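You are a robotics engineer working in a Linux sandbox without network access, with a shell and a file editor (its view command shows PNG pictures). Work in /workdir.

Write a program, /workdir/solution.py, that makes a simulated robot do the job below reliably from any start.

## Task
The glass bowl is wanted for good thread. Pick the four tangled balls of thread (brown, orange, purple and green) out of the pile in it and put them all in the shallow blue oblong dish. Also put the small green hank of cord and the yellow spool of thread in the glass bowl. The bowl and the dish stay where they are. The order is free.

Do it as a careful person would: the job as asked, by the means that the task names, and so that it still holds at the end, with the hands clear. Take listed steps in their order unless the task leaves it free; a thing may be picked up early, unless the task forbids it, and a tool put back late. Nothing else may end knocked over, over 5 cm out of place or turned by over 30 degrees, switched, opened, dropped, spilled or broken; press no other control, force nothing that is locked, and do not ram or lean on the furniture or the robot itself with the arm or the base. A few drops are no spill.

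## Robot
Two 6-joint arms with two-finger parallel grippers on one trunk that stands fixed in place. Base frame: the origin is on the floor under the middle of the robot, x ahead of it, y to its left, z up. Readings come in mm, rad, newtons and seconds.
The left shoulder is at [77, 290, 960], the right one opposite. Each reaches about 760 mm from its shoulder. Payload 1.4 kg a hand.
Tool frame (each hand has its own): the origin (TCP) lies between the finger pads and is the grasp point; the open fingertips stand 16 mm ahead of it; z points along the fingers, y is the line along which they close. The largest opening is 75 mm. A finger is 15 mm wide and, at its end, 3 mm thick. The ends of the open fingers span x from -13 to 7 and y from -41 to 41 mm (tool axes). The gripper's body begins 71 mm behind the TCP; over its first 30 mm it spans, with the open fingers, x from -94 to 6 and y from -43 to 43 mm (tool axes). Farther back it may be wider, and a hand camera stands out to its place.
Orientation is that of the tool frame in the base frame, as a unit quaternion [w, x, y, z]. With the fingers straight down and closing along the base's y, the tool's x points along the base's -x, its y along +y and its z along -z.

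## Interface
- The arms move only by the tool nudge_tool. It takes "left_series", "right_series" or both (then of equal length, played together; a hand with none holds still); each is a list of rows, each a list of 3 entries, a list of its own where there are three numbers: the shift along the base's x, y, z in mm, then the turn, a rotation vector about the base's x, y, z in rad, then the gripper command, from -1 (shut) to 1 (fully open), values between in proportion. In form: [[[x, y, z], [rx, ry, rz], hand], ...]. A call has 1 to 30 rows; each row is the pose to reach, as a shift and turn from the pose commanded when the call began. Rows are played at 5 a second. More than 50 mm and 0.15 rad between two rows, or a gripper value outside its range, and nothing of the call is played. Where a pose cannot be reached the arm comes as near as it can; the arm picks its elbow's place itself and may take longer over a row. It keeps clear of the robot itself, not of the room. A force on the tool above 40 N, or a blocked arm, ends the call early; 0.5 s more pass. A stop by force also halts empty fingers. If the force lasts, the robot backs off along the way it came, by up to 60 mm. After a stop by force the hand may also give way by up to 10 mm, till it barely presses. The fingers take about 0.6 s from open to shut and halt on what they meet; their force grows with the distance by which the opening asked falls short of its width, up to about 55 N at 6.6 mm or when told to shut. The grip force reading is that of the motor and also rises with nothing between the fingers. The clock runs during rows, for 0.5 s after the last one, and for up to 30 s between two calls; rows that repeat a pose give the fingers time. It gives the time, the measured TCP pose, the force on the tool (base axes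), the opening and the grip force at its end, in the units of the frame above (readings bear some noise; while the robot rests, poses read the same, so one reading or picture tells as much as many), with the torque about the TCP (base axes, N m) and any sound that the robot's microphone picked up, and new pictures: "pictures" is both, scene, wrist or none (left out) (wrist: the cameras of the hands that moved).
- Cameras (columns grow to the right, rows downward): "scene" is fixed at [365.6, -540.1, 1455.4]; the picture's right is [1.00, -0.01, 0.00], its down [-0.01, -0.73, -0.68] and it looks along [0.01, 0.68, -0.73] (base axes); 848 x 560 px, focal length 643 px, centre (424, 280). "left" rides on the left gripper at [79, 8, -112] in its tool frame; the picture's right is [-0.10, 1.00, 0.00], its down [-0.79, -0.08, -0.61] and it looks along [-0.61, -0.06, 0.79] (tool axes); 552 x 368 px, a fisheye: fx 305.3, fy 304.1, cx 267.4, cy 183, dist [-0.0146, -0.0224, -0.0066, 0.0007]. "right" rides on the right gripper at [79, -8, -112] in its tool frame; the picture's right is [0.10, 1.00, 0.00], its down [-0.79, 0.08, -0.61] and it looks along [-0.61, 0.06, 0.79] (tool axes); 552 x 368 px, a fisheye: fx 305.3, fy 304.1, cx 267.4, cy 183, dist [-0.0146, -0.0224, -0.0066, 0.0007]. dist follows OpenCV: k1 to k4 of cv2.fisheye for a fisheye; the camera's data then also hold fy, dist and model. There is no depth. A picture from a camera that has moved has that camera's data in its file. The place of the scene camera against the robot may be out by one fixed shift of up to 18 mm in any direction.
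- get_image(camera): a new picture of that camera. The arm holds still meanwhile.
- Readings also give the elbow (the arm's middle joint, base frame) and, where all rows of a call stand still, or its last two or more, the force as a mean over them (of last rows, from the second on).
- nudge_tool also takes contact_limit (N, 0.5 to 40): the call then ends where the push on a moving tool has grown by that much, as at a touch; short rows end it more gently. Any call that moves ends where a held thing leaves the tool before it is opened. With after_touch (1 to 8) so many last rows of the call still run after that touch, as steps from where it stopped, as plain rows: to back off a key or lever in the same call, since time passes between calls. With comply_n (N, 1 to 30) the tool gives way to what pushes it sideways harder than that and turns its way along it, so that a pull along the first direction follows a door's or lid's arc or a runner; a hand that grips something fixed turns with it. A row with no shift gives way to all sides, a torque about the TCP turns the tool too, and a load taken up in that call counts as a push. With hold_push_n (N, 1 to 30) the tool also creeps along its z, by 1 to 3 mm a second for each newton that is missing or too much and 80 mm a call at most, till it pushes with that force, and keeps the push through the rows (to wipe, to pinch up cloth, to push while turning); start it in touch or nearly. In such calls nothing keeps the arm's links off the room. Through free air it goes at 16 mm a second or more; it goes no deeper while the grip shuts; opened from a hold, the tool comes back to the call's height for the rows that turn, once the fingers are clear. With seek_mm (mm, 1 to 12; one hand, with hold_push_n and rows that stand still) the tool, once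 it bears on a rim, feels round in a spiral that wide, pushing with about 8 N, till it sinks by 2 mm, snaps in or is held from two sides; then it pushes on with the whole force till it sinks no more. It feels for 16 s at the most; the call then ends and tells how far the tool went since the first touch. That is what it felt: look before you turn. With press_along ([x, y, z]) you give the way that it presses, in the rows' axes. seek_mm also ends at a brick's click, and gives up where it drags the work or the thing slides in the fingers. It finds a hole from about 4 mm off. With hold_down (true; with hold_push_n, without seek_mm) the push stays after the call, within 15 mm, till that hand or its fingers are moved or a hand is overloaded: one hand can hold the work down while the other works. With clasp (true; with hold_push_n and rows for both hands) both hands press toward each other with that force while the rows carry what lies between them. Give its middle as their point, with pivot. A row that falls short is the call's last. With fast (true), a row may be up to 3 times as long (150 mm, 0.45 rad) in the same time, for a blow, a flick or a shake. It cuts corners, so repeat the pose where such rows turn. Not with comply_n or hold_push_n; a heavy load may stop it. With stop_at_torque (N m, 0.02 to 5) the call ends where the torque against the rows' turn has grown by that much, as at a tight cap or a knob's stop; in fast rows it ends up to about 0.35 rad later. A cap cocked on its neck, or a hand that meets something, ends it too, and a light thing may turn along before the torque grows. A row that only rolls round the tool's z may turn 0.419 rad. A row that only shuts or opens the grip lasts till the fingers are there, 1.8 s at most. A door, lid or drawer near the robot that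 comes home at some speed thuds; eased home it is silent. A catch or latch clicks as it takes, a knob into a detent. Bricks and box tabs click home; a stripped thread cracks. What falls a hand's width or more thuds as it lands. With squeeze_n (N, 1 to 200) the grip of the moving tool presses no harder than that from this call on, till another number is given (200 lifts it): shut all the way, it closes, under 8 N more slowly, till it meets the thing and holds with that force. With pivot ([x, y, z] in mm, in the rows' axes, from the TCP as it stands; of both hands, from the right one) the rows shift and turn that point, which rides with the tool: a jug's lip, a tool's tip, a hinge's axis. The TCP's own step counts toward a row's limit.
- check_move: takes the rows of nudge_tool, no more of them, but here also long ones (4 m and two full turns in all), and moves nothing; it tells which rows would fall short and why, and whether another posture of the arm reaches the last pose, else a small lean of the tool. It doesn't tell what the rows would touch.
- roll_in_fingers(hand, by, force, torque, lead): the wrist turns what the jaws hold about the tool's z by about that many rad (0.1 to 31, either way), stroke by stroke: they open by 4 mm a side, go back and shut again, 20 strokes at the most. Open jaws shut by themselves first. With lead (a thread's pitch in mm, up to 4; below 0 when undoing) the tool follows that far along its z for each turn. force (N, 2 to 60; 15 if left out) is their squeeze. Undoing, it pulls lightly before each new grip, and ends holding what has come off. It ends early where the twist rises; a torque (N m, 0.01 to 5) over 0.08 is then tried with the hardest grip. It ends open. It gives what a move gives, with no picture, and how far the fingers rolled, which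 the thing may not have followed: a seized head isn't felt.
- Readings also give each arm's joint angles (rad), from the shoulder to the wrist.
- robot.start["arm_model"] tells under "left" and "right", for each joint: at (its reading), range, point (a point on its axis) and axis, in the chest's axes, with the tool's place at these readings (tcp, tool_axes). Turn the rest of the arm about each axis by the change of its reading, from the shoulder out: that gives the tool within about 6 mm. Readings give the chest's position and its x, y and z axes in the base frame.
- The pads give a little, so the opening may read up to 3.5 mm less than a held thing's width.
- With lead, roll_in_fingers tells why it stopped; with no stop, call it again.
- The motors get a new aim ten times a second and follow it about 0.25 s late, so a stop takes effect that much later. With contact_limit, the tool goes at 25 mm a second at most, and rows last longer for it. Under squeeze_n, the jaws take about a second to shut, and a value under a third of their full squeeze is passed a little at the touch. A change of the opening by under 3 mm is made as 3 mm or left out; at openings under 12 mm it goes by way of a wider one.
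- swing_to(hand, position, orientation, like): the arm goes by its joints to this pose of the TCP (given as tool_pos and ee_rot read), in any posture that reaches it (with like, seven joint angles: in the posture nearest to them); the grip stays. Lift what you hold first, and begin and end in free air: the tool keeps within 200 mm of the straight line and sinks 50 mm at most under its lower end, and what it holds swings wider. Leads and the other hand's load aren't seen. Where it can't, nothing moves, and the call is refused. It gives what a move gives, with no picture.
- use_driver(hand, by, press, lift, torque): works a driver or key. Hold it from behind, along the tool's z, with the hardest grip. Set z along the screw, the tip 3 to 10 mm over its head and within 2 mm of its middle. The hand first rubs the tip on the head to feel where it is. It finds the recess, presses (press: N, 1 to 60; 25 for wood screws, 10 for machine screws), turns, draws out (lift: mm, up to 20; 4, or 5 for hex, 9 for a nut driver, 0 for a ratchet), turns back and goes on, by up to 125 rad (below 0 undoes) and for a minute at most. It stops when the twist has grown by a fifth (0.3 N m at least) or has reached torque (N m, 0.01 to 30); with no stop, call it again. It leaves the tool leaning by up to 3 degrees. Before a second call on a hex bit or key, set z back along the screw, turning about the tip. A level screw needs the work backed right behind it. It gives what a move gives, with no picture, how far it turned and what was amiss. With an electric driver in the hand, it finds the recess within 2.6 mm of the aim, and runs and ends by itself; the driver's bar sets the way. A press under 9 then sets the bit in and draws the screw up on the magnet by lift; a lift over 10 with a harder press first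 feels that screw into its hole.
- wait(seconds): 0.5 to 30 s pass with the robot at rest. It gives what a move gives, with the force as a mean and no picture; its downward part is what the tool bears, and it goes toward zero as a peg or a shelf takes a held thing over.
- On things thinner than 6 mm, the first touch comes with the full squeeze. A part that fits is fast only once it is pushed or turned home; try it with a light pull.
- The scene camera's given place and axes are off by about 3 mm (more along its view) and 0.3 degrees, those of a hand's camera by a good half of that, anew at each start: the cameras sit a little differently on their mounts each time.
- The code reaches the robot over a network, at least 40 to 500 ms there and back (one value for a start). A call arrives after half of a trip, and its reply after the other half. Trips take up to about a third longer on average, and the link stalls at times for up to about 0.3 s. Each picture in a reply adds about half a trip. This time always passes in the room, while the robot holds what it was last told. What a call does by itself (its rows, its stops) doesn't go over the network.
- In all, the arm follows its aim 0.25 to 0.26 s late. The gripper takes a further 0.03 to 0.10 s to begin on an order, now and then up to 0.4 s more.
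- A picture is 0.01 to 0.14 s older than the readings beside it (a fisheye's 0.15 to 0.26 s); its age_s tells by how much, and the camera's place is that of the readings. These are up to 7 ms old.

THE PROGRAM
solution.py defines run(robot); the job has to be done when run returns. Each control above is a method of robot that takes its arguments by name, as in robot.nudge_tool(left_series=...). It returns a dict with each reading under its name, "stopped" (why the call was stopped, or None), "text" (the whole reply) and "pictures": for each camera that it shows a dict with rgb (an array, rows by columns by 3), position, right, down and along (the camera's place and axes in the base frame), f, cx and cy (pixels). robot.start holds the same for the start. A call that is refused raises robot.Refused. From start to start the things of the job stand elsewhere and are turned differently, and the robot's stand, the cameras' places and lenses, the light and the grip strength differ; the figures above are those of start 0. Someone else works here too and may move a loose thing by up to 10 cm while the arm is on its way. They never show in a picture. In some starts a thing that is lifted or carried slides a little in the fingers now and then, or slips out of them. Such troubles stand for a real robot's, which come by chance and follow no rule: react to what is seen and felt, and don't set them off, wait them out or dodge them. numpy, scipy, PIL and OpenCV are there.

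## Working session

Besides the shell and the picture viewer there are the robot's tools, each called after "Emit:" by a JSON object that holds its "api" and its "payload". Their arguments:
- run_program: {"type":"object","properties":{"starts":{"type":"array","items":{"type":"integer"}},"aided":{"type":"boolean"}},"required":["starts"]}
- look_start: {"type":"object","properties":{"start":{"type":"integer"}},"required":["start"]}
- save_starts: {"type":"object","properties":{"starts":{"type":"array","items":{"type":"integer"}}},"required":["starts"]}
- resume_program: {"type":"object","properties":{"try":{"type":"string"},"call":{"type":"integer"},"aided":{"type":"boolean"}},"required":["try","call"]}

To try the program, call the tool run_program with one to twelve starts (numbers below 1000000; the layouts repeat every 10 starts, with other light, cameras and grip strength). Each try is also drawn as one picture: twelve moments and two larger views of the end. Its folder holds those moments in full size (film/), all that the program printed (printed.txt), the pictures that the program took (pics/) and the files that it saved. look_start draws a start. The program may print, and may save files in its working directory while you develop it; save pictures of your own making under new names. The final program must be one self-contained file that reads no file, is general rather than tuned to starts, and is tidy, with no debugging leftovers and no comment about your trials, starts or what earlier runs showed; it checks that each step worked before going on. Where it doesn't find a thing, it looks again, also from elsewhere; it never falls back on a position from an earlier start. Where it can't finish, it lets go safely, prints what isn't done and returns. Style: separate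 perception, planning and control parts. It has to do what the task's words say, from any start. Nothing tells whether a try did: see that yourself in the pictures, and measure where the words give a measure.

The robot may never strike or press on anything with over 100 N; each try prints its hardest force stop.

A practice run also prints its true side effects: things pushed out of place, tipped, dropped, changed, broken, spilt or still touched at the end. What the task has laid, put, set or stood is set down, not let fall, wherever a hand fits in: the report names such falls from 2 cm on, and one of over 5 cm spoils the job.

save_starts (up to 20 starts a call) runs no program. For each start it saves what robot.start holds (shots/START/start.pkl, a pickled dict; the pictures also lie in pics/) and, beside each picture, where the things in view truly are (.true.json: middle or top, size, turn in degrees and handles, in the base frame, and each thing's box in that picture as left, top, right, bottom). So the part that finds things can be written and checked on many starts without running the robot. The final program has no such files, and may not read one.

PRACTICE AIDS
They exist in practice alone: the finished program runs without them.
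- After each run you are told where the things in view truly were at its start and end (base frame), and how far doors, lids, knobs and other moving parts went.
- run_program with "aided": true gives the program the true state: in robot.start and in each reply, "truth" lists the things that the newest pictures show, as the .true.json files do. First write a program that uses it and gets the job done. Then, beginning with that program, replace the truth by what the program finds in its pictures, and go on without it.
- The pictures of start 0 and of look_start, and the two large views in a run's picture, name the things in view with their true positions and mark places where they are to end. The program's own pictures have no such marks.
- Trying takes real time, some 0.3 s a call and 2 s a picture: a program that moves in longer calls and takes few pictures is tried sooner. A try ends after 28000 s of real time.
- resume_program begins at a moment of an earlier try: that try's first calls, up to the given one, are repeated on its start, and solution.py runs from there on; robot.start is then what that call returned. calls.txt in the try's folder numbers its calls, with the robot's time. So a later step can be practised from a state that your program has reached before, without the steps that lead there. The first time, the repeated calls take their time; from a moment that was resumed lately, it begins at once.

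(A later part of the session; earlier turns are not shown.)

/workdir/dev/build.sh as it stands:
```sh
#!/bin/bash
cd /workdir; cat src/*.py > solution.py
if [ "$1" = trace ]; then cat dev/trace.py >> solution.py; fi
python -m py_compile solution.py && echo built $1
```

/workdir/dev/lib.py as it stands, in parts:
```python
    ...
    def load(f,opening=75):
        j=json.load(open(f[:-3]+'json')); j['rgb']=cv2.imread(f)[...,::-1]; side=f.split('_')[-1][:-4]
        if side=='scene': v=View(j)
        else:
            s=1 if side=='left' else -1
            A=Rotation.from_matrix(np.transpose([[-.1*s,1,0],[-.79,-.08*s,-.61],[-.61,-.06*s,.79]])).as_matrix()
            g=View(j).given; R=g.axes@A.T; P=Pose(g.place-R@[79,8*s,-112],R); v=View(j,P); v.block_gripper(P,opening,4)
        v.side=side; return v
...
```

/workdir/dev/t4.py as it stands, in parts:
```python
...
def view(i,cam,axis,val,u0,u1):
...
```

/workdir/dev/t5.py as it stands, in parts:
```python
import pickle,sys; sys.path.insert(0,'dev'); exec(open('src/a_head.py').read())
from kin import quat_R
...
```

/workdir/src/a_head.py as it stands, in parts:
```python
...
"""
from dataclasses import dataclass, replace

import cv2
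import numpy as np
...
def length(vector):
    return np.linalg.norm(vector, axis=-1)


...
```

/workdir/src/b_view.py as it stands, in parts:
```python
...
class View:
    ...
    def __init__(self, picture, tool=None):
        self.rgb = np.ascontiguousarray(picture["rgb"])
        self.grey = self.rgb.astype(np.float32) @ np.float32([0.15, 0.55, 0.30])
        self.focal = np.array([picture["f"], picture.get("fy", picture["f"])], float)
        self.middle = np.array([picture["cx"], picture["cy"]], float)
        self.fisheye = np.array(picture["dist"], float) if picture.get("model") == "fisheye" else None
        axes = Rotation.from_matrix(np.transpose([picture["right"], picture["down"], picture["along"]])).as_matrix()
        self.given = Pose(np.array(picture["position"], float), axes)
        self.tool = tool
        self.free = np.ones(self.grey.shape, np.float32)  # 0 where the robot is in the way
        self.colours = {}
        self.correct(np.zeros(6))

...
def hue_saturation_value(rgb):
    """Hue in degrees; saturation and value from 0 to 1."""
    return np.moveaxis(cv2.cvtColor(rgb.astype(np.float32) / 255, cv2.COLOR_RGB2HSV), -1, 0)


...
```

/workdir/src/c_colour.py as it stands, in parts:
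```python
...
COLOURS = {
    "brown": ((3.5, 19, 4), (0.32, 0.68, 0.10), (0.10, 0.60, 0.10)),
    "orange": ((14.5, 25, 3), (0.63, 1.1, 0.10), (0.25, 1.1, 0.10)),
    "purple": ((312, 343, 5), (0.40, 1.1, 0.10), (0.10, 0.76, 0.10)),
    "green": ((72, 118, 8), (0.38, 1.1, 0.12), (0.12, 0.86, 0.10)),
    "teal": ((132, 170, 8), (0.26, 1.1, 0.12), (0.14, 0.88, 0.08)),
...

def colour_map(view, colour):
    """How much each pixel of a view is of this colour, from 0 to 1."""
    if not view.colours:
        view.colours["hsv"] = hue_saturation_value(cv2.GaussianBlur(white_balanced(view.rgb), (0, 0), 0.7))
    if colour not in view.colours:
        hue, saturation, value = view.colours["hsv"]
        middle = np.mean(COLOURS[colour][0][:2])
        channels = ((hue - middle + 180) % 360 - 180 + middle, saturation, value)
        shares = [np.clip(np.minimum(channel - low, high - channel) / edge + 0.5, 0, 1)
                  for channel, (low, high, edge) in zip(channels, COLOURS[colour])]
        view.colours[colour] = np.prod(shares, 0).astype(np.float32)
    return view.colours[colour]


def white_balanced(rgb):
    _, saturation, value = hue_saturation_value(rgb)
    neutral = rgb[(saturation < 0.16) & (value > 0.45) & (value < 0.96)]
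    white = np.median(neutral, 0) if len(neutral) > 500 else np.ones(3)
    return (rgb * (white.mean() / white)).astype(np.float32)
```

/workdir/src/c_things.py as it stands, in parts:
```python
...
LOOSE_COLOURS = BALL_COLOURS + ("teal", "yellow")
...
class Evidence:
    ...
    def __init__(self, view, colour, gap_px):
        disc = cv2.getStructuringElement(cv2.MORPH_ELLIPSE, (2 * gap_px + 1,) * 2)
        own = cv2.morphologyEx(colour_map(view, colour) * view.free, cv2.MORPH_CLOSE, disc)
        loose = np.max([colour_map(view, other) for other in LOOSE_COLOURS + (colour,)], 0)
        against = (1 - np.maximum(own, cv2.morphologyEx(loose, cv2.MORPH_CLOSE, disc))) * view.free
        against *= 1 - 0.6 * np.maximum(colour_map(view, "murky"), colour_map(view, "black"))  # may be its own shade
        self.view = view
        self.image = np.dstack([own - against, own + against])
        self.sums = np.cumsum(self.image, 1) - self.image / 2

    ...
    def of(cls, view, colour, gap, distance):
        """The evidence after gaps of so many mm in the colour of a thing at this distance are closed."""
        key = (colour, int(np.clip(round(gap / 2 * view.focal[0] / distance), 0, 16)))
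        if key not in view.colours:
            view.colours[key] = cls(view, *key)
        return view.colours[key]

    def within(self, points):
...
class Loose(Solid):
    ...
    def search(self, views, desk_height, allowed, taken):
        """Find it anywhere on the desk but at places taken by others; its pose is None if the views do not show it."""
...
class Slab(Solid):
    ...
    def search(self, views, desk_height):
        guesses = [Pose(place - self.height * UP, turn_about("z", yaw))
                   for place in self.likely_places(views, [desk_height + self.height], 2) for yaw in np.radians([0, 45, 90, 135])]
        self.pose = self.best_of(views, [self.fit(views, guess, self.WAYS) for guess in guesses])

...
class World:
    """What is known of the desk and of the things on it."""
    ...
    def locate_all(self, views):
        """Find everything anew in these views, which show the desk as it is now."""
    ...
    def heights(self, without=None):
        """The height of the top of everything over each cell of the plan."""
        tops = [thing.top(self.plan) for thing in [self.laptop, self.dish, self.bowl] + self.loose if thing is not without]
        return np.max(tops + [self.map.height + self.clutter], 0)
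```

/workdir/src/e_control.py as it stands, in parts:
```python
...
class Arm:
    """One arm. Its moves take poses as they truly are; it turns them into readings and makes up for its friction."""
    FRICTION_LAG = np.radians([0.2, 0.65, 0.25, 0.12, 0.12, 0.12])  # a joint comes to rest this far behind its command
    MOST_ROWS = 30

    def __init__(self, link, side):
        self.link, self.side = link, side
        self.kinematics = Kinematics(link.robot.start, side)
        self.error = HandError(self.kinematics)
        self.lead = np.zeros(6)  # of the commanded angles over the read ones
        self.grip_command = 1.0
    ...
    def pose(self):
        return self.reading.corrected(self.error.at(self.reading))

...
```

```bash
cd /workdir; sed -i 's/np.radians(\[0.2, 0.65, 0.25, 0.12, 0.12, 0.12\])/np.radians([0.16, 0.92, 0.5, 0.36, 0.2, 0.15])/' src/e_control.py; cat > dev/t29.py <<'E'
exec(open('/workdir/dev/lib.py').read())
for h,V,T,nm in pickle.load(open('dev/cache2.pkl','rb')):
    W=World(); W.map=type('M',(),{'height':h})(); t0=time.time(); W.locate_all(V)
    print(nm,'%.1f'%(time.time()-t0),*[(t.name[:3],None if t.pose is None else int(length(t.pose.place-T[t.name]))) for t in W.loose]); W.heights()
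    for v in V: v.colours={}
E
export OMP_NUM_THREADS=1 OPENBLAS_NUM_THREADS=1; python dev/t29.py & python dev/t13.py | cut -c1-230 > /tmp/o1; wait; cat /tmp/o1; dev/build.sh trace
cat > dev/miss.py <<'E'
import sys,re,numpy as np
M=[];R=[]
for run in sys.argv[1:]:
    L=open(run+'/trace.txt').read().splitlines()
    for a,b in zip(L,L[1:]):
        if ' fingers ' in b and ' move ' in a:
            m=np.array(re.search(r'miss \[(.*?)\]',a).group(1).split(),float); s=np.array(re.search(r'shift \[(.*?)\]',b).group(1).split(),float)
            (M if 'fingers 0.0' in b else R).append([np.hypot(*m[:2]),m[2],np.linalg.norm(s)])
for n,x in(('grip',M),('release',R)):
    x=np.array(x); print(n,len(x),'xy mean %.1f max %.1f'%(x[:,0].mean(),x[:,0].max()),'z mean %.1f sd %.1f min %.1f max %.1f'%(x[:,1].mean(),x[:,1].std(),x[:,1].min(),x[:,1].max()),'creep %.1f'%np.median(x[:,2]))
E
python dev/miss.py runs/007*
```

```text
006_start2#107 8.2 ('bro', 1) ('ora', 0) ('pur', 0) ('gre', 0) ('han', 0) ('spo', 0)
006_start2#450 7.9 ('bro', 0) ('ora', 1) ('pur', 1) ('gre', 0) ('han', 1) ('spo', 0)
006_start2#575 7.1 ('bro', 2) ('ora', 1) ('pur', 1) ('gre', 1) ('han', 1) ('spo', 0)
007_start3#136 7.5 ('bro', 2) ('ora', 1) ('pur', 2) ('gre', 1) ('han', 3) ('spo', 0)
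007_start4#48 7.4 ('bro', 11) ('ora', 0) ('pur', 0) ('gre', 0) ('han', 1) ('spo', 0)
007_start4#136 7.3 ('bro', 1) ('ora', 0) ('pur', 1) ('gre', 0) ('han', 2) ('spo', 1)
007_start4#191 10.4 ('bro', 2) ('ora', 0) ('pur', 0) ('gre', 0) ('han', 1) ('spo', 0)
007_start4#206 10.2 ('bro', 0) ('ora', 0) ('pur', 0) ('gre', 0) ('han', 1) ('spo', 0)
007_start5#141 10.2 ('bro', 4) ('ora', 0) ('pur', 0) ('gre', 0) ('han', 3) ('spo', 0)
007_start5#156 9.4 ('bro', 4) ('ora', 1) ('pur', 0) ('gre', 0) ('han', 1) ('spo', 0)
007_start5#171 9.0 ('bro', 4) ('ora', 0) ('pur', 0) ('gre', 0) ('han', 1) ('spo', 1)
7.7s bro 0.69 [0 2 2] ora 0.71 [0 0 3] pur 0.53 [2 1 1] gre 0.64 [ 0 -1  2] han 0.65 [0 0 1] [0.9 0.2 0.3]spo 0.66 [ 0  0 -2] [0. 0. 1.]dis 0.88 [ 1 -4] lap 0.84 [3 1] bow  [ 0 -1] 
7.4s bro 0.75 [-1  0  1] ora 0.81 [-1  0  3] pur 0.58 [2 0 1] gre 0.73 [ 0 -2  1] han 0.70 [ 4  1 -5] [ 0.7  0.7 -0.2]spo 0.61 [ 1  0 -2] [0. 0. 1.]dis 0.89 [ 0 -4] lap 0.87 [ 2 -1] bow  [-1 -1] 
7.5s bro 0.74 [-1  1  1] ora 0.69 [0 1 3] pur 0.55 [1 1 2] gre 0.71 [ 0 -2  2] han 0.54 [ 0 -3 -1] [-0.9  0.3  0.2]spo 0.61 [ 1  0 -3] [0. 0. 1.]dis 0.87 [ 1 -3] lap 0.84 [2 0] bow  [-1 -1] 
7.7s bro 0.72 [-1  2  2] ora 0.76 [-1  1  3] pur 0.47 [1 0 1] gre 0.63 [-1 -1  3] han 0.65 [ 0 -2 -3] [-0.9  0.4  0.2]spo 0.66 [ 0  0 -3] [0. 0. 1.]dis 0.87 [ 1 -4] lap 0.86 [2 1] bow  [-1 -1] 
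7.4s bro 0.62 [-1  1 -1] ora 0.71 [-2  0  1] pur 0.59 [1 0 1] gre 0.76 [-1 -1  2] han 0.54 [ 2  0 -3] [-0.   1.  -0.3]spo 0.65 [ 1 -1 -3] [0. 0. 1.]dis 0.83 [ 0 -5] lap 0.81 [6 3] bow  [-2  1] 
7.3s bro 0.71 [0 1 0] ora 0.84 [-1  1  3] pur 0.52 [1 0 2] gre 0.73 [ 0 -2  1] han 0.56 [0 0 1] [1.  0.2 0.2]spo 0.62 [ 0 -2 -1] [0. 0. 1.]dis 0.87 [ 2 -4] lap 0.87 [3 1] bow  [-1 -2] 
9.6s bro 0.72 [0 2 1] ora 0.79 [-1  0  2] pur 0.55 [2 0 1] gre 0.65 [0 0 3] han 0.43 [ 1  2 -3] [ 0.3  0.8 -0.4]spo 0.68 [ 2  0 -2] [0. 0. 1.]dis 0.88 [ 0 -3] lap 0.86 [2 0] bow  [ 0 -1] 
10.4s bro 0.69 [0 1 0] ora 0.73 [-1  1  2] pur 0.63 [2 0 0] gre 0.58 [ 0 -1  3] han 0.64 [-1  0 -4] [-0.9  0.2  0.4]spo 0.68 [ 0  0 -3] [0. 0. 1.]dis 0.86 [ 1 -5] lap 0.82 [3 1] bow  [-1  0] 
10.1s bro 0.68 [0 1 0] ora 0.82 [-2  0  3] pur 0.32 [2 0 1] gre 0.80 [ 0 -3  2] han 0.32 [3 2 7] [ 0.9  0.2 -0.3]spo 0.66 [-2  0 -3] [0. 0. 1.]dis 0.89 [ 2 -6] lap 0.88 [6 0] bow  [-2 -1] 
10.4s bro 0.74 [-1  2  1] ora 0.68 [-1  1  2] pur 0.53 [1 1 1] gre 0.71 [0 0 1] han 0.71 [ 2 -2  0] [-0.3  0.9 -0.2]spo 0.59 [ 1 -1 -2] [0. 0. 1.]dis 0.86 [ 0 -3] lap 0.85 [1 0] bow  [-1  0] 
8.7s bro 0.58 [0 2 1] ora 0.55 [-1  0  3] pur 0.57 [2 0 0] gre 0.53 [-1 -1  3] han 0.60 [ 0 -3 -2] [-0.6  0.8  0.1]spo 0.66 [ 0  0 -3] [0. 0. 1.]dis 0.85 [ 0 -4] lap 0.83 [2 1] bow  [-1  0] 
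built trace
grip 18 xy mean 1.5 max 3.0 z mean -0.8 sd 1.7 min -4.5 max 2.0 creep 1.3
release 18 xy mean 1.7 max 8.8 z mean 0.2 sd 1.2 min -1.5 max 2.8 creep 0.9
```

Emit:
{"api": "run_program", "payload": {"starts": [20,21,22,24,26,27,28,29], "aided": true}}

```text
start 20: the simulator could not run this start; take another

start 21: the program did not end by itself; ended at 72 s after 26 calls; force stops 0; side effects: thread tangle is still touched; picture: runs/008_start21/film.png
truly, at the start (base frame, mm): thread tangle middle [521.0, 54.0, 798.0], turned -93.0 degrees; washing tablet dish middle [470.0, -139.0, 750.0], turned -90.0 degrees; thread tangle middle [520.0, 26.0, 767.0], turned -90.0 degrees; thread tangle middle [541.0, 62.0, 767.0], turned -90.0 degrees; thread tangle middle [499.0, 62.0, 767.0], turned -90.0 degrees; cord hank middle [509.0, 165.0, 754.0], turned 139.0 degrees; glass bowl middle [520.0, 50.0, 768.0], turned -90.0 degrees; thread spool middle [430.0, 157.0, 770.0], turned 82.0 degrees; desk mat middle [562.0, -78.0, 741.0], turned -89.0 degrees; mouse middle [497.0, -272.0, 759.0], turned -76.0 degrees; order slip middle [563.0, 368.0, 740.0], its own corners [[474.0, 466.0, 740.0], [438.0, 323.0, 740.0], [652.0, 269.0, 740.0], [687.0, 413.0, 740.0]], 100% lying open; laptop cord middle [651.0, 186.0, 747.0]
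truly, at the end (base frame, mm): thread tangle middle [448.0, -177.0, 838.0], turned -17.0 degrees; washing tablet dish middle [470.0, -139.0, 750.0], turned -90.0 degrees; thread tangle middle [519.0, 25.0, 767.0], turned -88.0 degrees; thread tangle middle [541.0, 62.0, 767.0], turned -90.0 degrees; thread tangle middle [499.0, 62.0, 767.0], turned -89.0 degrees; cord hank middle [509.0, 165.0, 754.0], turned 139.0 degrees; glass bowl middle [520.0, 50.0, 768.0], turned -90.0 degrees; thread spool middle [430.0, 157.0, 770.0], turned 82.0 degrees; mouse middle [497.0, -272.0, 759.0], turned -76.0 degrees; desk mat middle [562.0, -78.0, 741.0], turned -89.0 degrees; laptop lid middle [725.0, -75.0, 767.0], turned to -0.0 degrees (shut 0.0, open 105.0); printer output tray middle [405.0, -471.0, 761.0], slid to 75.0 (shut 0.0, open 85.0); laptop middle [725.0, -75.0, 750.0], turned -92.0 degrees; printer power key middle [598.0, -520.0, 884.0], slid to -0.0 (shut 0.0, open 3.0); printer copy key middle [598.0, -550.0, 884.0], slid to -0.0 (shut 0.0, open 3.0); laptop cord middle [651.0, 186.0, 747.0]
truly, parts that move: stapler arm turns from 0 (shut) to 7 (open) degrees: -0 at the start, -0 to -0 on the way, -0 at the end; printer output tray slides from 0 (shut) to 85 (open) mm: 75 at the start, 75 to 75 on the way, 75 at the end; scanner lid turns from 0 (shut) to 70 (open) degrees: -0 at the start, -0 to -0 on the way, -0 at the end; laptop lid turns from 0 (shut) to 105 (open) degrees: -0 at the start, -0 to -0 on the way, -0 at the end; printer power key slides from 0 (shut) to 3 (open) mm: -0 at the start, -0 to -0 on the way, -0 at the end; printer copy key slides from 0 (shut) to 3 (open) mm: -0 at the start, -0 to -0 on the way, -0 at the end; extension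 board switch turns from -7 (shut) to 7 (open) degrees: 7 at the start, 7 to 7 on the way, 7 at the end

start 22: the program did not end by itself; ended at 63 s after 23 calls; force stops 0; side effects: thread tangle is still touched; picture: runs/008_start22/film.png
truly, at the start (base frame, mm): thread tangle middle [521.0, 54.0, 798.0], turned -93.0 degrees; washing tablet dish middle [470.0, -139.0, 750.0], turned -90.0 degrees; thread tangle middle [520.0, 26.0, 767.0], turned -90.0 degrees; thread tangle middle [541.0, 62.0, 767.0], turned -90.0 degrees; thread tangle middle [499.0, 62.0, 767.0], turned -90.0 degrees; cord hank middle [524.0, 171.0, 753.0], turned 132.0 degrees; glass bowl middle [520.0, 50.0, 768.0], turned -90.0 degrees; thread spool middle [445.0, 173.0, 770.0], turned 174.0 degrees; mouse middle [497.0, -272.0, 759.0], turned -76.0 degrees; desk mat middle [562.0, -78.0, 741.0], turned -89.0 degrees; order slip middle [563.0, 368.0, 740.0], its own corners [[474.0, 466.0, 740.0], [438.0, 323.0, 740.0], [652.0, 269.0, 740.0], [687.0, 413.0, 740.0]], 100% lying open; laptop cord middle [651.0, 186.0, 747.0]; printer output tray middle [405.0, -471.0, 761.0], slid to 75.0 (shut 0.0, open 85.0); stapler arm middle [543.0, 434.0, 764.0], turned to -0.0 degrees (shut 0.0, open 7.0)
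truly, at the end (base frame, mm): thread tangle middle [522.0, 53.0, 828.0], turned -91.0 degrees; washing tablet dish middle [470.0, -139.0, 750.0], turned -90.0 degrees; thread tangle middle [518.0, 27.0, 767.0], turned -90.0 degrees; thread tangle middle [541.0, 62.0, 767.0], turned -90.0 degrees; thread tangle middle [499.0, 62.0, 767.0], turned -90.0 degrees; cord hank middle [524.0, 171.0, 753.0], turned 132.0 degrees; glass bowl middle [520.0, 50.0, 768.0], turned -90.0 degrees; thread spool middle [445.0, 173.0, 770.0], turned 174.0 degrees; desk mat middle [562.0, -78.0, 741.0], turned -89.0 degrees; laptop cord middle [651.0, 186.0, 747.0]; laptop lid middle [725.0, -75.0, 767.0], turned to -0.0 degrees (shut 0.0, open 105.0); laptop middle [725.0, -75.0, 750.0], turned -92.0 degrees; order slip middle [563.0, 368.0, 740.0], its own corners [[474.0, 466.0, 740.0], [438.0, 323.0, 740.0], [652.0, 269.0, 740.0], [687.0, 413.0, 740.0]], 100% lying open; mouse middle [497.0, -272.0, 759.0], turned -76.0 degrees; chalk holder middle [622.0, 382.0, 750.0], turned -35.0 degrees; stapler middle [555.0, 426.0, 750.0], turned -125.0 degrees
truly, parts that move: printer output tray slides from 0 (shut) to 85 (open) mm: 75 at the start, 75 to 75 on the way, 75 at the end; stapler arm turns from 0 (shut) to 7 (open) degrees: -0 at the start, -0 to -0 on the way, -0 at the end; scanner lid turns from 0 (shut) to 70 (open) degrees: -0 at the start, -0 to -0 on the way, -0 at the end; laptop lid turns from 0 (shut) to 105 (open) degrees: -0 at the start, -0 to -0 on the way, -0 at the end; printer power key slides from 0 (shut) to 3 (open) mm: -0 at the start, -0 to -0 on the way, -0 at the end; printer copy key slides from 0 (shut) to 3 (open) mm: -0 at the start, -0 to -0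 on the way, -0 at the end

start 24: the simulator could not run this start; take another

start 26: the program ran to its end; ended at 459 s after 150 calls; force stops 0; side effects: none; picture: runs/008_start26/film.png
truly, at the start (base frame, mm): thread tangle middle [521.0, 4.0, 798.0], turned -93.0 degrees; washing tablet dish middle [470.0, -189.0, 750.0], turned -90.0 degrees; thread tangle middle [520.0, -24.0, 767.0], turned -90.0 degrees; thread tangle middle [541.0, 12.0, 767.0], turned -90.0 degrees; thread tangle middle [499.0, 12.0, 767.0], turned -90.0 degrees; cord hank middle [571.0, 164.0, 756.0], turned -17.0 degrees; glass bowl middle [520.0, 0.0, 768.0], turned -90.0 degrees; thread spool middle [424.0, 128.0, 770.0], turned 89.0 degrees; desk mat middle [562.0, -128.0, 741.0], turned -89.0 degrees; order slip middle [563.0, 318.0, 740.0], its own corners [[474.0, 416.0, 740.0], [438.0, 273.0, 740.0], [652.0, 219.0, 740.0], [687.0, 363.0, 740.0]], 100% lying open; mouse middle [497.0, -322.0, 759.0], turned -76.0 degrees; stapler arm middle [543.0, 384.0, 764.0], turned to -0.0 degrees (shut 0.0, open 7.0); laptop cord middle [651.0, 136.0, 747.0]; stapler middle [555.0, 376.0, 750.0], turned -125.0 degrees; chalk holder middle [622.0, 332.0, 750.0], turned -35.0 degrees
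truly, at the end (base frame, mm): thread tangle middle [459.0, -219.0, 764.0], turned 120.0 degrees; washing tablet dish middle [470.0, -189.0, 750.0], turned -90.0 degrees; thread tangle middle [489.0, -240.0, 766.0], turned 174.0 degrees; thread tangle middle [445.0, -148.0, 764.0], turned -120.0 degrees; thread tangle middle [488.0, -146.0, 764.0], turned 152.0 degrees; cord hank middle [513.0, -1.0, 774.0], turned 177.0 degrees; glass bowl middle [520.0, 0.0, 768.0], turned -90.0 degrees; thread spool middle [539.0, -12.0, 777.0], turned 47.0 degrees; mouse middle [497.0, -322.0, 759.0], turned -76.0 degrees; printer output tray middle [405.0, -521.0, 761.0], slid to 75.0 (shut 0.0, open 85.0); newspaper middle [370.0, -660.0, 896.0], its own corners [[562.0, -536.0, 896.0], [182.0, -529.0, 896.0], [178.0, -784.0, 897.0], [558.0, -791.0, 897.0]], 100% lying open; stapler arm middle [543.0, 384.0, 764.0], turned to -0.0 degrees (shut 0.0, open 7.0); scanner lid middle [374.0, -674.0, 890.0], turned to -0.0 degrees (shut 0.0, open 70.0); sheet of paper middle [405.0, -670.0, 897.0], its own corners [[565.0, -584.0, 897.0], [270.0, -548.0, 897.0], [245.0, -756.0, 896.0], [539.0, -792.0, 896.0]], 100% lying open; order slip middle [563.0, 318.0, 740.0], its own corners [[474.0, 416.0, 740.0], [438.0, 273.0, 740.0], [652.0, 219.0, 740.0], [687.0, 363.0, 740.0]], 100% lying open; stapler middle [555.0, 376.0, 750.0], turned -125.0 degrees
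truly, parts that move: stapler arm turns from 0 (shut) to 7 (open) degrees: -0 at the start, -0 to -0 on the way, -0 at the end; printer output tray slides from 0 (shut) to 85 (open) mm: 75 at the start, 75 to 75 on the way, 75 at the end; scanner lid turns from 0 (shut) to 70 (open) degrees: -0 at the start, -0 to -0 on the way, -0 at the end; laptop lid turns from 0 (shut) to 105 (open) degrees: -0 at the start, -0 to -0 on the way, -0 at the end; printer power key slides from 0 (shut) to 3 (open) mm: -0 at the start, -0 to -0 on the way, -0 at the end; printer copy key slides from 0 (shut) to 3 (open) mm: -0 at the start, -0 to -0 on the way, -0 at the end; extension board switch turns from -7 (shut) to 7 (open) degrees: 7 at the start, 7 to 7 on the way, 7 at the end; printer cleaning key slides from 0 (shut) to 3 (open) mm: -0 at the start, -0 to -0 on the way, -0 at the end
Setback: the hank is not where it was set down
Done: the four balls are in the dish; the hank and the spool are in the bowl.

start 27: the program did not end by itself; ended at 70 s after 25 calls; force stops 0; side effects: thread tangle is still touched; picture: runs/008_start27/film.png
truly, at the start (base frame, mm): thread tangle middle [571.0, 104.0, 798.0], turned -93.0 degrees; washing tablet dish middle [520.0, -89.0, 750.0], turned -90.0 degrees; thread tangle middle [570.0, 76.0, 767.0], turned -90.0 degrees; thread tangle middle [591.0, 112.0, 767.0], turned -90.0 degrees; thread tangle middle [549.0, 113.0, 767.0], turned -90.0 degrees; cord hank middle [661.0, 169.0, 753.0], turned -155.0 degrees; glass bowl middle [570.0, 100.0, 768.0], turned -90.0 degrees; thread spool middle [485.0, 230.0, 770.0], turned -28.0 degrees; mouse middle [547.0, -222.0, 759.0], turned -76.0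 degrees; desk mat middle [612.0, -28.0, 741.0], turned -88.0 degrees; printer output tray middle [455.0, -420.0, 761.0], slid to 75.0 (shut 0.0, open 85.0)
truly, at the end (base frame, mm): thread tangle middle [547.0, -58.0, 827.0], turned -79.0 degrees; washing tablet dish middle [520.0, -89.0, 750.0], turned -90.0 degrees; thread tangle middle [567.0, 72.0, 767.0], turned -88.0 degrees; thread tangle middle [591.0, 112.0, 767.0], turned -90.0 degrees; thread tangle middle [548.0, 112.0, 767.0], turned -92.0 degrees; cord hank middle [661.0, 169.0, 753.0], turned -155.0 degrees; glass bowl middle [570.0, 100.0, 768.0], turned -90.0 degrees; thread spool middle [485.0, 230.0, 770.0], turned -28.0 degrees; desk mat middle [612.0, -28.0, 741.0], turned -88.0 degrees; mouse middle [547.0, -222.0, 759.0], turned -76.0 degrees; laptop lid middle [775.0, -25.0, 767.0], turned to -0.0 degrees (shut 0.0, open 105.0); laptop middle [775.0, -25.0, 750.0], turned -92.0 degrees; newspaper middle [420.0, -560.0, 896.0], its own corners [[612.0, -436.0, 896.0], [232.0, -429.0, 896.0], [228.0, -684.0, 897.0], [608.0, -691.0, 897.0]], 100% lying open; laptop cord middle [701.0, 236.0, 747.0]; printer output tray middle [455.0, -420.0, 761.0], slid to 75.0 (shut 0.0, open 85.0); scanner lid middle [424.0, -574.0, 890.0], turned to -0.0 degrees (shut 0.0, open 70.0)
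truly, parts that move: printer output tray slides from 0 (shut) to 85 (open) mm: 75 at the start, 75 to 75 on the way, 75 at the end; scanner lid turns from 0 (shut) to 70 (open) degrees: -0 at the start, -0 to -0 on the way, -0 at the end; stapler arm turns from 0 (shut) to 7 (open) degrees: -0 at the start, -0 to -0 on the way, -0 at the end; laptop lid turns from 0 (shut) to 105 (open) degrees: -0 at the start, -0 to -0 on the way, -0 at the end; printer power key slides from 0 (shut) to 3 (open) mm: -0 at the start, -0 to -0 on the way, -0 at the end; printer copy key slides from 0 (shut) to 3 (open) mm: -0 at the start, -0 to -0 on the way, -0 at the end

start 28: the program ran to its end; ended at 561 s after 190 calls; force stops 0; side effects: none; picture: runs/008_start28/film.png
truly, at the start (base frame, mm): thread tangle middle [521.0, 54.0, 798.0], turned -93.0 degrees; washing tablet dish middle [470.0, -139.0, 750.0], turned -90.0 degrees; thread tangle middle [520.0, 26.0, 767.0], turned -90.0 degrees; thread tangle middle [541.0, 62.0, 767.0], turned -90.0 degrees; thread tangle middle [499.0, 62.0, 767.0], turned -90.0 degrees; cord hank middle [559.0, 233.0, 755.0], turned 136.0 degrees; glass bowl middle [520.0, 50.0, 768.0], turned -90.0 degrees; thread spool middle [440.0, 161.0, 770.0], turned 120.0 degrees; mouse middle [497.0, -272.0, 759.0], turned -76.0 degrees; desk mat middle [562.0, -78.0, 741.0], turned -89.0 degrees; order slip middle [563.0, 368.0, 740.0], its own corners [[474.0, 466.0, 740.0], [438.0, 323.0, 740.0], [652.0, 269.0, 740.0], [687.0, 413.0, 740.0]], 100% lying open; laptop cord middle [651.0, 186.0, 747.0]; stapler arm middle [543.0, 434.0, 764.0], turned to -0.0 degrees (shut 0.0, open 7.0); stapler middle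 [555.0, 426.0, 750.0], turned -125.0 degrees
truly, at the end (base frame, mm): thread tangle middle [450.0, -154.0, 762.0], turned 40.0 degrees; washing tablet dish middle [470.0, -140.0, 750.0], turned -90.0 degrees; thread tangle middle [459.0, -105.0, 764.0], turned -2.0 degrees; thread tangle middle [484.0, -180.0, 764.0], turned -147.0 degrees; thread tangle middle [493.0, -100.0, 764.0], turned -72.0 degrees; cord hank middle [516.0, 34.0, 760.0], turned 78.0 degrees; glass bowl middle [520.0, 49.0, 768.0], turned -90.0 degrees; thread spool middle [522.0, 73.0, 777.0], turned 151.0 degrees; printer output tray middle [405.0, -471.0, 761.0], slid to 75.0 (shut 0.0, open 85.0); newspaper middle [370.0, -610.0, 896.0], its own corners [[562.0, -486.0, 896.0], [182.0, -479.0, 896.0], [178.0, -734.0, 897.0], [558.0, -741.0, 897.0]], 100% lying open; scanner lid middle [374.0, -624.0, 890.0], turned to -0.0 degrees (shut 0.0, open 70.0); mouse middle [497.0, -272.0, 759.0], turned -76.0 degrees; sheet of paper middle [405.0, -620.0, 897.0], its own corners [[565.0, -534.0, 897.0], [270.0, -498.0, 897.0], [245.0, -706.0, 896.0], [539.0, -742.0, 896.0]], 100% lying open; stapler arm middle [543.0, 434.0, 764.0], turned to -0.0 degrees (shut 0.0, open 7.0); order slip middle [563.0, 368.0, 740.0], its own corners [[474.0, 466.0, 740.0], [438.0, 323.0, 740.0], [652.0, 269.0, 740.0], [687.0, 413.0, 740.0]], 100% lying open; ink tank printer middle [405.0, -670.0, 874.0], turned 180.0 degrees
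truly, parts that move: stapler arm turns from 0 (shut) to 7 (open) degrees: -0 at the start, -0 to -0 on the way, -0 at the end; printer output tray slides from 0 (shut) to 85 (open) mm: 75 at the start, 75 to 75 on the way, 75 at the end; scanner lid turns from 0 (shut) to 70 (open) degrees: -0 at the start, -0 to -0 on the way, -0 at the end; laptop lid turns from 0 (shut) to 105 (open) degrees: -0 at the start, -0 to -0 on the way, -0 at the end; printer power key slides from 0 (shut) to 3 (open) mm: -0 at the start, -0 to -0 on the way, -0 at the end; printer copy key slides from 0 (shut) to 3 (open) mm: -0 at the start, -0 to -0 on the way, -0 at the end
Setback: the brown ball is not where it was set down
Setback: the left arm was stopped: stopped in row 6 (left hand): the held thing left the tool; the commanded pose is now the measured one
Setback: the hank has slipped out
Setback: the left hand did not get to its place
Setback: the left hand did not get to its place
Done: the four balls are in the dish; the hank and the spool are in the bowl.

start 29: the program did not end by itself; ended at 76 s after 33 calls; force stops 0; side effects: none; picture: runs/008_start29/film.png
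truly, at the start (base frame, mm): thread tangle middle [521.0, 4.0, 798.0], turned -93.0 degrees; washing tablet dish middle [470.0, -189.0, 750.0], turned -90.0 degrees; thread tangle middle [520.0, -24.0, 767.0], turned -90.0 degrees; thread tangle middle [541.0, 12.0, 767.0], turned -90.0 degrees; thread tangle middle [499.0, 12.0, 767.0], turned -90.0 degrees; cord hank middle [564.0, 114.0, 757.0], turned 106.0 degrees; glass bowl middle [520.0, 0.0, 768.0], turned -90.0 degrees; thread spool middle [441.0, 112.0, 770.0], turned 90.0 degrees; desk mat middle [562.0, -128.0, 741.0], turned -89.0 degrees; mouse middle [497.0, -322.0, 759.0], turned -76.0 degrees; order slip middle [563.0, 318.0, 740.0], its own corners [[474.0, 416.0, 740.0], [438.0, 273.0, 740.0], [652.0, 219.0, 740.0], [687.0, 363.0, 740.0]], 100% lying open; laptop cord middle [651.0, 136.0, 747.0]; stapler arm middle [543.0, 384.0, 764.0], turned to -0.0 degrees (shut 0.0, open 7.0); stapler middle [555.0, 376.0, 750.0], turned -125.0 degrees; chalk holder middle [622.0, 332.0, 750.0], turned -35.0 degrees
truly, at the end (base frame, mm): thread tangle middle [478.0, -235.0, 764.0], turned 113.0 degrees; washing tablet dish middle [470.0, -189.0, 750.0], turned -90.0 degrees; thread tangle middle [530.0, -18.0, 769.0], turned -96.0 degrees; thread tangle middle [543.0, 16.0, 767.0], turned -62.0 degrees; thread tangle middle [492.0, 4.0, 769.0], turned -90.0 degrees; cord hank middle [564.0, 114.0, 757.0], turned 106.0 degrees; glass bowl middle [520.0, 0.0, 768.0], turned -90.0 degrees; thread spool middle [441.0, 112.0, 770.0], turned 90.0 degrees; mouse middle [497.0, -322.0, 759.0], turned -76.0 degrees; desk mat middle [562.0, -128.0, 741.0], turned -89.0 degrees; laptop lid middle [725.0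, -125.0, 767.0], turned to -0.0 degrees (shut 0.0, open 105.0); laptop middle [725.0, -125.0, 750.0], turned -92.0 degrees; printer output tray middle [405.0, -521.0, 761.0], slid to 75.0 (shut 0.0, open 85.0); printer power key middle [598.0, -570.0, 884.0], slid to -0.0 (shut 0.0, open 3.0); printer copy key middle [598.0, -600.0, 884.0], slid to -0.0 (shut 0.0, open 3.0); stapler arm middle [543.0, 384.0, 764.0], turned to -0.0 degrees (shut 0.0, open 7.0)
truly, parts that move: stapler arm turns from 0 (shut) to 7 (open) degrees: -0 at the start, -0 to -0 on the way, -0 at the end; printer output tray slides from 0 (shut) to 85 (open) mm: 75 at the start, 75 to 75 on the way, 75 at the end; scanner lid turns from 0 (shut) to 70 (open) degrees: -0 at the start, -0 to -0 on the way, -0 at the end; laptop lid turns from 0 (shut) to 105 (open) degrees: -0 at the start, -0 to -0 on the way, -0 at the end; extension board switch turns from -7 (shut) to 7 (open) degrees: 7 at the start, 7 to 7 on the way, 7 at the end; printer power key slides from 0 (shut) to 3 (open) mm: -0 at the start, -0 to -0 on the way, -0 at the end; printer copy key slides from 0 (shut) to 3 (open) mm: -0 at the start, -0 to -0 on the way, -0 at the end
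```

```bash
cd /workdir; python - <<'E'
def sub(f,a,b):
    s=open(f).read(); assert s.count(a)==1,(f,a); open(f,'w').write(s.replace(a,b))
sub('src/a_head.py','from dataclasses import dataclass, replace\n','from dataclasses import dataclass, replace\nfrom functools import lru_cache\n')
sub('src/b_view.py','        self.colours = {}\n','')
s=open('src/c_colour.py').read(); i=s.index('def colour_map'); j=s.index('def white_balanced')
s=s[:i]+'''@lru_cache(maxsize=32)
def colour_map(view, *colours):
    """How much each pixel of a view is of any of these colours, from 0 to 1."""
    hue, saturation, value = colour_channels(view)
    result = np.zeros(hue.shape, np.float32)
    for colour in colours:
        middle = sum(COLOURS[colour][0][:2]) / 2
        channels = (hue - 360 * np.rint((hue - middle) / 360), saturation, value)
        shares = [np.clip(np.minimum(channel - low, high - channel) / edge + 0.5, 0, 1)
                  for channel, (low, high, edge) in zip(channels, COLOURS[colour])]
        result = np.maximum(result, shares[0] * shares[1] * shares[2])
    return result


@lru_cache(maxsize=8)
def colour_channels(view):
    return np.ascontiguousarray(hue_saturation_value(cv2.GaussianBlur(white_balanced(view.rgb), (0, 0), 0.7)))


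'''+s[j:]
open('src/c_colour.py','w').write(s)
T='src/c_things.py'
sub(T,'''        loose = np.max([colour_map(view, other) for other in LOOSE_COLOURS + (colour,)], 0)
''','''        loose = np.maximum(colour_map(view, *LOOSE_COLOURS), colour_map(view, colour))
''')
sub(T,'''np.maximum(colour_map(view, "murky"), colour_map(view, "black"))''','''colour_map(view, "murky", "black")''')
sub(T,'''        key = (colour, int(np.clip(round(gap / 2 * view.focal[0] / distance), 0, 16)))
        if key not in view.colours:
            view.colours[key] = cls(view, *key)
        return view.colours[key]
''','''        return cls._kept(view, colour, int(np.clip(round(gap / 2 * view.focal[0] / distance), 0, 16)))

    @classmethod
    @lru_cache(maxsize=20)
    def _kept(cls, view, colour, gap_px):
        return cls(view, colour, gap_px)
''')
E
sed -i 's/^print(\[len.*//' dev/t30.py; python dev/t30.py; f(){ grep -v "register True" $1 | sed -e 's/array(//g' | grep -vE "^ *[0-9.]+ #[0-9]+     (bowl|dish|laptop|.* ball)|follow (laptop|dish)" | cut -c1-150; }; f runs/008_start26/trace.txt | awk '/GRIP hank/{f=1} f' | head -50; echo; f runs/008_start28/trace.txt | awk '/GRIP hank/{f=1} f' | head -90
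```

```text
import 93 MB peak; now 93 cpu 0.6
map 163 MB peak; now 125 cpu 3.7
locate 290 MB peak; now 290 cpu 10.9
plan 357 MB peak; now 282 cpu 11.6
 295.1 #86 GRIP hank left cost 17.5 op 37 at [563.1 165.5 759.6] tilt 23 slope 0 roll 20 lee 60 in tool [-3.  3. 10.]
 300.4 #87   move left z42 miss [1.3 0.1 0. ] turn 0.1 F [0.6 0.7 1.6] op 37.0
 300.4 #88   follow hank True [-2. -1.  0.] 0.69/0.86 err[ 1.1 -0.6 -5.3]
 303.2 #89   move left z17 miss [0.7 1.8 3.4] turn 0.8 F [-1.1  0.7  4. ] op 36.9
 304.8 #90   move left z17 miss [0.9 1.9 3.3] turn 0.5 F [-7.9  2.8  4.7] op 36.9
 307.4 #91   fingers 0.0 -> 19.4 force 9.5 shift [ 0.3 -2.9  0.3]
 307.4 #91 release hank left cost 3.6 op 39 at [490.9   4.1 776.7] tilt 30 slope 0 roll 39 lee 77
 311.0 #92   move left z97 miss [ -6.3   0.8 -11.3] turn 1.3 F [ 0.7  0.9 -3.2] op 19.4
 312.6 #93   move left z97 miss [ 1.8 -0.4  0.3] turn 0.1 F [ 1.9 -0.4 -2.3] op 19.4
 316.1 #94   move left z97 miss [ 3.8 -3.6  6.3] turn 0.8 F [0.7 0.  1.1] op 19.4
 316.1 #96   hold hank [-0.4  0.  12.9] -> None
 316.1 #96   follow bowl True [ 0.7 -2.   0. ] err[  0.7  -2.  -26. ]
 316.1 #96 release hank left cost 3.5 op 39 at [491.6   2.1 776.7] tilt 30 slope 0 roll 39 lee 75
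 320.3 #97   move left z50 miss [ 0.5 -0.3  0.2] turn 0.4 F [-0.5  0.8  1.1] op 19.4
 322.3 #98   move left z34 miss [ 0.8  0.3 -0.2] turn 0.3 F [-0.2  0.5  1.8] op 19.4
 324.2 #99   fingers 39.251072541346204 -> 39.3 force 0.0 shift [-0.1 -0.6  0.4]
 326.4 #100   move left z90 miss [ 0.7 -1.6  0.3] turn 0.6 F [ 0.3  0.1 -2. ] op 39.3
 328.5 #102   follow hank False [0. 0. 0.] -0.28/0.87 err[ 2.5 -0.6  1.8]
 328.5 #102   hold hank [-0.4  0.  12.9] -> None
 328.5 #102 SETBACK the hank is not where it was set down
 367.3 #117 survey: desk 742.8 marks 253 views 7 cpu 6.6 off [-4.3  4.1  0.8]
 367.3 #117     hank ([499.5,   2. , 761. ]), [ 0.8,  0.2, -0.6]), '0.36', 'err[ 2.8 -1.1 -2.8]')
 367.3 #117     spool ([422.1, 131.9, 768.4]), [0., 0., 1.]), '0.48', 'err[ 2.5 -0.2 -2.4]')
 379.7 #119   follow spool True [ 0.1 -0.6  0. ] 0.72/0.82 err[ 2.5 -0.8 -2.4]
 379.7 #119 GRIP spool right cost 2.2 op 55 at [420.2 128.8 778.1] tilt 23 slope 0 roll -1 lee 34 in tool [ 0.8 -0.  10.2]
 384.6 #120   move right z60 miss [ 0.4  1.2 -1.8] turn 0.4 F [-0.6 -1.2  1.7] op 55.9
 384.6 #121   follow spool True [-1.1 -1.5  0. ] 0.72/0.83 err[ 1.5 -2.3 -2.4]
 386.8 #122   move right z53 miss [-0.6  1.2 -4. ] turn 0.3 F [0.5 0.6 2.3] op 55.9
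 388.6 #123   move right z35 miss [-0.8 -1.7 -5.2] turn 0.5 F [-0.8 -1.2  2.5] op 55.9
 392.3 #124   fingers 0.0 -> 26.2 force 13.4 shift [ 0.8  1.7 -0.7]
 392.3 #124 release spool right cost 4.1 op 41 at [534.2  -5.2 782.2] tilt 23 slope 0 roll -22 lee 33
 395.1 #125   move right z102 miss [ 0.4 -1.6 -2.1] turn 0.5 F [-0.9 -0.3 -1.5] op 26.2
 398.8 #128   hold spool [-1.4 -0.   4.8] -> ([-2.9,  0.1,  5.2]), 'turn', [-0. , -3.2, -0. ]), '0.64/0.62')
 398.8 #128   follow bowl True [-0.1 -1.9  0. ] err[  0.2  -1.8 -26. ]
 398.8 #128 release spool right cost 4.2 op 41 at [532.6  -7.4 782.7] tilt 23 slope 0 roll -22 lee 35
 402.8 #129   move right z56 miss [1.1 0.5 6.5] turn 0.5 F [-0.6 -0.2  3.2] op 26.2
 405.0 #130   move right z40 miss [ 0.8 -2.8 -4.7] turn 0.2 F [0.6 0.7 2.4] op 26.2
 406.9 #131   fingers 40.525206636499625 -> 40.3 force 0.0 shift [ 0.6 -0.6  0.8]
 409.1 #132   move right z90 miss [-1.8 -1.9 -6.6] turn 0.6 F [-0.8 -0.5 -2.4] op 40.3
 411.1 #134   follow spool True [1.5 1.9 0. ] 0.90/0.73 err[ 4.8  0.4 -3.4]
 448.2 #149 survey: desk 742.8 marks 253 views 7 cpu 6.7 off [-4.3  4.1  0.8]
 448.2 #149     hank ([516. ,  -1.6, 775.7]), [-0.8,  0.4, -0.5]), '0.56', 'err[ 7.3 -4.6  1. ]')
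 448.2 #149     spool ([537. ,  -7.3, 775.1]), [0., 0., 1.]), '0.74', 'err[ 2.3  0.7 -2.7]')

 349.9 #102 GRIP hank left cost 11.3 op 60 at [560.8 229.8 768. ] tilt 0 slope 0 roll -78 lee 28 in tool [-3.  0. 10.]
 355.4 #103   move left z48 miss [ 0.8  2.3 -0.4] turn 0.5 F [-1.  -0.5  1.6] op 60.5
 355.4 #104   follow hank True [-1.3  1.1  0. ] 0.78/0.88 err[ 2.3 -1.5  0.4]
 358.3 #105   move left z23 miss [-2.3  0.3 -5.4] turn 0.4 F [-3.4  0.7  1.9] op 60.5
 360.3 #106   fingers 0.0 -> 49.0 force 8.9 shift [-0.1  0.8  0.7]
 360.3 #106 release hank left cost 5.1 op 62 at [522.2  34.8 773. ] tilt 23 slope 0 roll -30 lee 52
 362.7 #107 STOPPED stopped in row 6 (left hand): the held thing left the tool; the commanded pose is now the measured one
 362.7 #107 SETBACK the left arm was stopped: stopped in row 6 (left hand): the held thing left the tool; the commanded pose is now the measured one
 362.7 #107 release hank left cost 4.7 op 53 at [522.2  34.8 773. ] tilt 23 slope 0 roll -30 lee 52
 365.0 #108   move left z90 miss [ 2.4 -1.2  5.3] turn 0.9 F [12.5 -3.   0.2] op 0.0
 365.0 #108 SETBACK the hank has slipped out
 366.8 #109   move left z120 miss [ 1.2 -0.6  3.9] turn 0.7 F [-1.1  0.2 -2.1] op 0.0
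 403.7 #123   move right z130 miss [-0.4 -0.3 -8.9] turn 1.1 F [5.9 3.1 0.4] op 74.9
 403.7 #124 survey: desk 744.6 marks 216 views 7 cpu 6.6 off [-1.8 -3.5  2.6]
 403.7 #124     hank ([555.9, 261.2, 753.7]), [ 0.8,  0.6, -0.3]), '0.48', 'err[-0.4 -4.3  0.1]')
 403.7 #124     spool ([440.5, 156.4, 769.7]), [0., 0., 1.]), '0.60', 'err[ 2.3 -1.1 -2.9]')
 419.9 #127   follow hank True [ 1.  -1.2  0. ] 0.87/0.99 err[ 0.7 -5.5  0.1]
 419.9 #127 GRIP hank left cost 11.1 op 55 at [556.4 257.1 760.7] tilt 0 slope 0 roll 78 lee 37 in tool [-3. -0.  7.]
 423.9 #128   move left z41 miss [-0.6 -0.3 -0.4] turn 0.6 F [-0.9 -0.8  2.2] op 56.6
 423.9 #129   follow hank True [-1.6  0.5  0. ] 0.89/0.97 err[-0.9 -4.9  0.1]
 426.7 #130   move left z16 miss [-4.2 -1.4 -0.4] turn 1.1 F [-5.3 -0.1  3.5] op 56.3
 430.3 #131   fingers 0.0 -> 24.6 force 11.7 shift [4.6 1.3 1.7]
 430.3 #131 release hank left cost 3.7 op 50 at [510.7  26.8 775.4] tilt 0 slope 0 roll 106 lee 28
 433.3 #132   move left z93 miss [-2.3 -0.4 -4.6] turn 0.3 F [ 1.7 -0.1 -1.4] op 24.6
 437.5 #135   hold hank [-3.   0.   8.4] -> ([ 0.4, -0.3,  9.2]), 'turn', [ 0. , -2.5, -0. ]), '0.86/0.66')
 437.5 #135   follow bowl True [ 2.1 -0.9  0. ] err[  2.  -1. -26.]
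 437.5 #135 release hank left cost 3.5 op 50 at [513.1  29.3 776. ] tilt 0 slope 0 roll 106 lee 27
 442.4 #136   move left z47 miss [ 0.7  1.6 -1.2] turn 0.4 F [ 0.3 -0.4  1.3] op 24.6
 444.4 #137   move left z31 miss [-1.8  0.1 -0.3] turn 0.4 F [-6.8  2.9  3.5] op 24.6
 446.2 #138   fingers 50.29542044521163 -> 50.6 force 0.1 shift [0.5 0.6 0.5]
 448.5 #139   move left z90 miss [-0.5 -2.2 -0.1] turn 0.3 F [-0.4  1.  -1.1] op 50.6
 450.4 #141   follow hank True [4. 1. 0.] 0.76/0.96 err[ 2.3 -2.5  3.9]
 455.7 #143   follow spool True [-0.2 -0.4  0. ] 0.67/0.62 err[ 2.1 -1.5 -2.9]
 455.7 #143 GRIP spool left cost 0.9 op 55 at [438.4 153.8 781.1] tilt 8 slope 0 roll 62 lee 106 in tool [-4.3  0.  10.9]
 459.4 #144   move left z62 miss [-0.   1.5 -1.1] turn 0.2 F [-0.3  0.   2.2] op 54.4
 459.4 #145   follow spool True [0.1 0.4 0. ] 0.73/0.68 err[ 2.1 -1.1 -2.9]
 461.6 #146   move left z56 miss [-0.3  0.6 -1.2] turn 0.2 F [ 0.2 -0.1  0.9] op 54.4
 463.6 #147   move left z37 miss [-1.6 -1.2 -0.3] turn 0.3 F [-0.1  0.1  1.9] op 54.4
 467.8 #148   fingers 0.0 -> 26.2 force 14.1 shift [-0.6 -0.7 -0.6]
 467.8 #148 release spool left cost 3.5 op 40 at [519.2  62.9 790.6] tilt 8 slope 0 roll 99 lee 41
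 470.5 #149   move left z108 miss [-0.4  0.9  0.1] turn 0.2 F [ 0.7 -0.2 -2.4] op 26.2
 473.5 #152   hold spool [-7.  -0.   9.6] -> ([-6.9, -0.1, 10.3]), 'turn', [-0. , -2.4,  0. ]), '0.73/0.49')
 473.5 #152   follow bowl True [-0.1  0.6  0. ] err[  1.9  -0.5 -26. ]
 473.5 #152 release spool left cost 3.2 op 40 at [519.1  63.7 791.7] tilt 8 slope 0 roll 99 lee 42
 477.4 #153   move left z63 miss [-0.6 -0.   0.7] turn 0.3 F [-1.   1.   1.7] op 26.2
 479.4 #154   move left z47 miss [-0.2 -1.2 13.6] turn 0.9 F [-2.4  1.3  5.8] op 26.2
 481.3 #155   move left z47 miss [ 0.8 -2.6 11.7] turn 1.4 F [-0.5  2.   9.6] op 26.2
 481.3 #155 SETBACK the left hand did not get to its place
 481.3 #155 release spool left cost 3.2 op 46 at [519.1  63.7 791.7] tilt 8 slope 0 roll 99 lee 42
 483.4 #156   move left z87 miss [  0.2   0.1 -22.4] turn 0.8 F [ 1.7 -1.  -1.1] op 26.2
 485.2 #157   move left z87 miss [-2.   1.6 -3. ] turn 1.2 F [-0.1  1.1 -2.1] op 26.2
 486.9 #160   hold spool [-6.9 -0.1 10.3] -> ([-7.5, -0.1, 10.4]), 'turn', [-0. , -0.5,  0. ]), '0.76/0.49')
 486.9 #160   follow bowl True [0.2 0.2 0. ] err[  2.1  -0.3 -26. ]
 486.9 #160 release spool left cost 3.5 op 46 at [519.2  63.2 792. ] tilt 8 slope 0 roll 99 lee 41
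 490.6 #161   move left z63 miss [-0.7 -0.3 -0.6] turn 0.4 F [ 2.3 -0.6  1.2] op 26.2
 492.7 #162   move left z47 miss [-0.2 -1.8 12. ] turn 1.4 F [ 4.3 -0.6  6.4] op 26.2
 494.6 #163   move left z47 miss [ 0.8 -3.  10.2] turn 1.8 F [ 2.8 -0.1  9.2] op 26.2
 494.6 #163 SETBACK the left hand did not get to its place
 494.6 #163 release spool left cost 3.6 op 52 at [519.2  63.2 792. ] tilt 8 slope 0 roll 99 lee 41
 496.7 #164   move left z87 miss [ -3.6   4.5 -23. ] turn 2.5 F [-0.5  0.3 -2.2] op 26.2
 498.6 #165   move left z87 miss [-0.9 -2.3  2. ] turn 0.3 F [-0.1  0.8 -2.7] op 26.2
 500.2 #168   hold spool [-7.5 -0.1 10.4] -> ([-7.5, -0.2, 11.1]), 'turn', [ 0. ,  0.6, -0. ]), '0.75/0.50')
 500.2 #168   follow bowl True [ 0.3 -0.1  0. ] err[  2.4   0.6 -26. ]
 500.2 #168 release spool left cost 3.3 op 52 at [519.3  63.3 792.6] tilt 8 slope 0 roll 99 lee 41
 503.9 #169   move left z64 miss [ 1.8  1.3 -0.4] turn 0.3 F [ 1.1 -1.4  1.5] op 26.2
 505.9 #170   move left z48 miss [-0.  -0.6 -1. ] turn 0.4 F [-0.4  0.3  0.9] op 26.2
 507.8 #171   fingers 52.351039042511275 -> 52.2 force 0.0 shift [-1.7  0.9 -3.5]
 510.0 #172   move left z90 miss [ 1.6 -1.5  3.1] turn 0.1 F [ 2.9  0.3 -0.9] op 52.2
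 511.8 #174   follow spool True [1.3 1.  0. ] 0.87/0.60 err[ 1.6  0.  -0. ]
 525.9 #179   move left z140 miss [ 1.2 -0.3 -9. ] turn 0.8 F [ 2.4  0.2 -0.2] op 74.9
 549.5 #189 survey: desk 744.6 marks 216 views 7 cpu 6.5 off [-1.8 -3.5  2.6]
 549.5 #189     hank ([515.7,  29.6, 765.1]), [0.5, 0.9, 0. ]), '0.57', 'err[ 1.4 -0.9  2.6]')
 549.5 #189     spool ([521.3,  69.4, 776.1]), [0., 0., 1.]), '0.74', 'err[ 1.1 -0.1 -3.4]')
```

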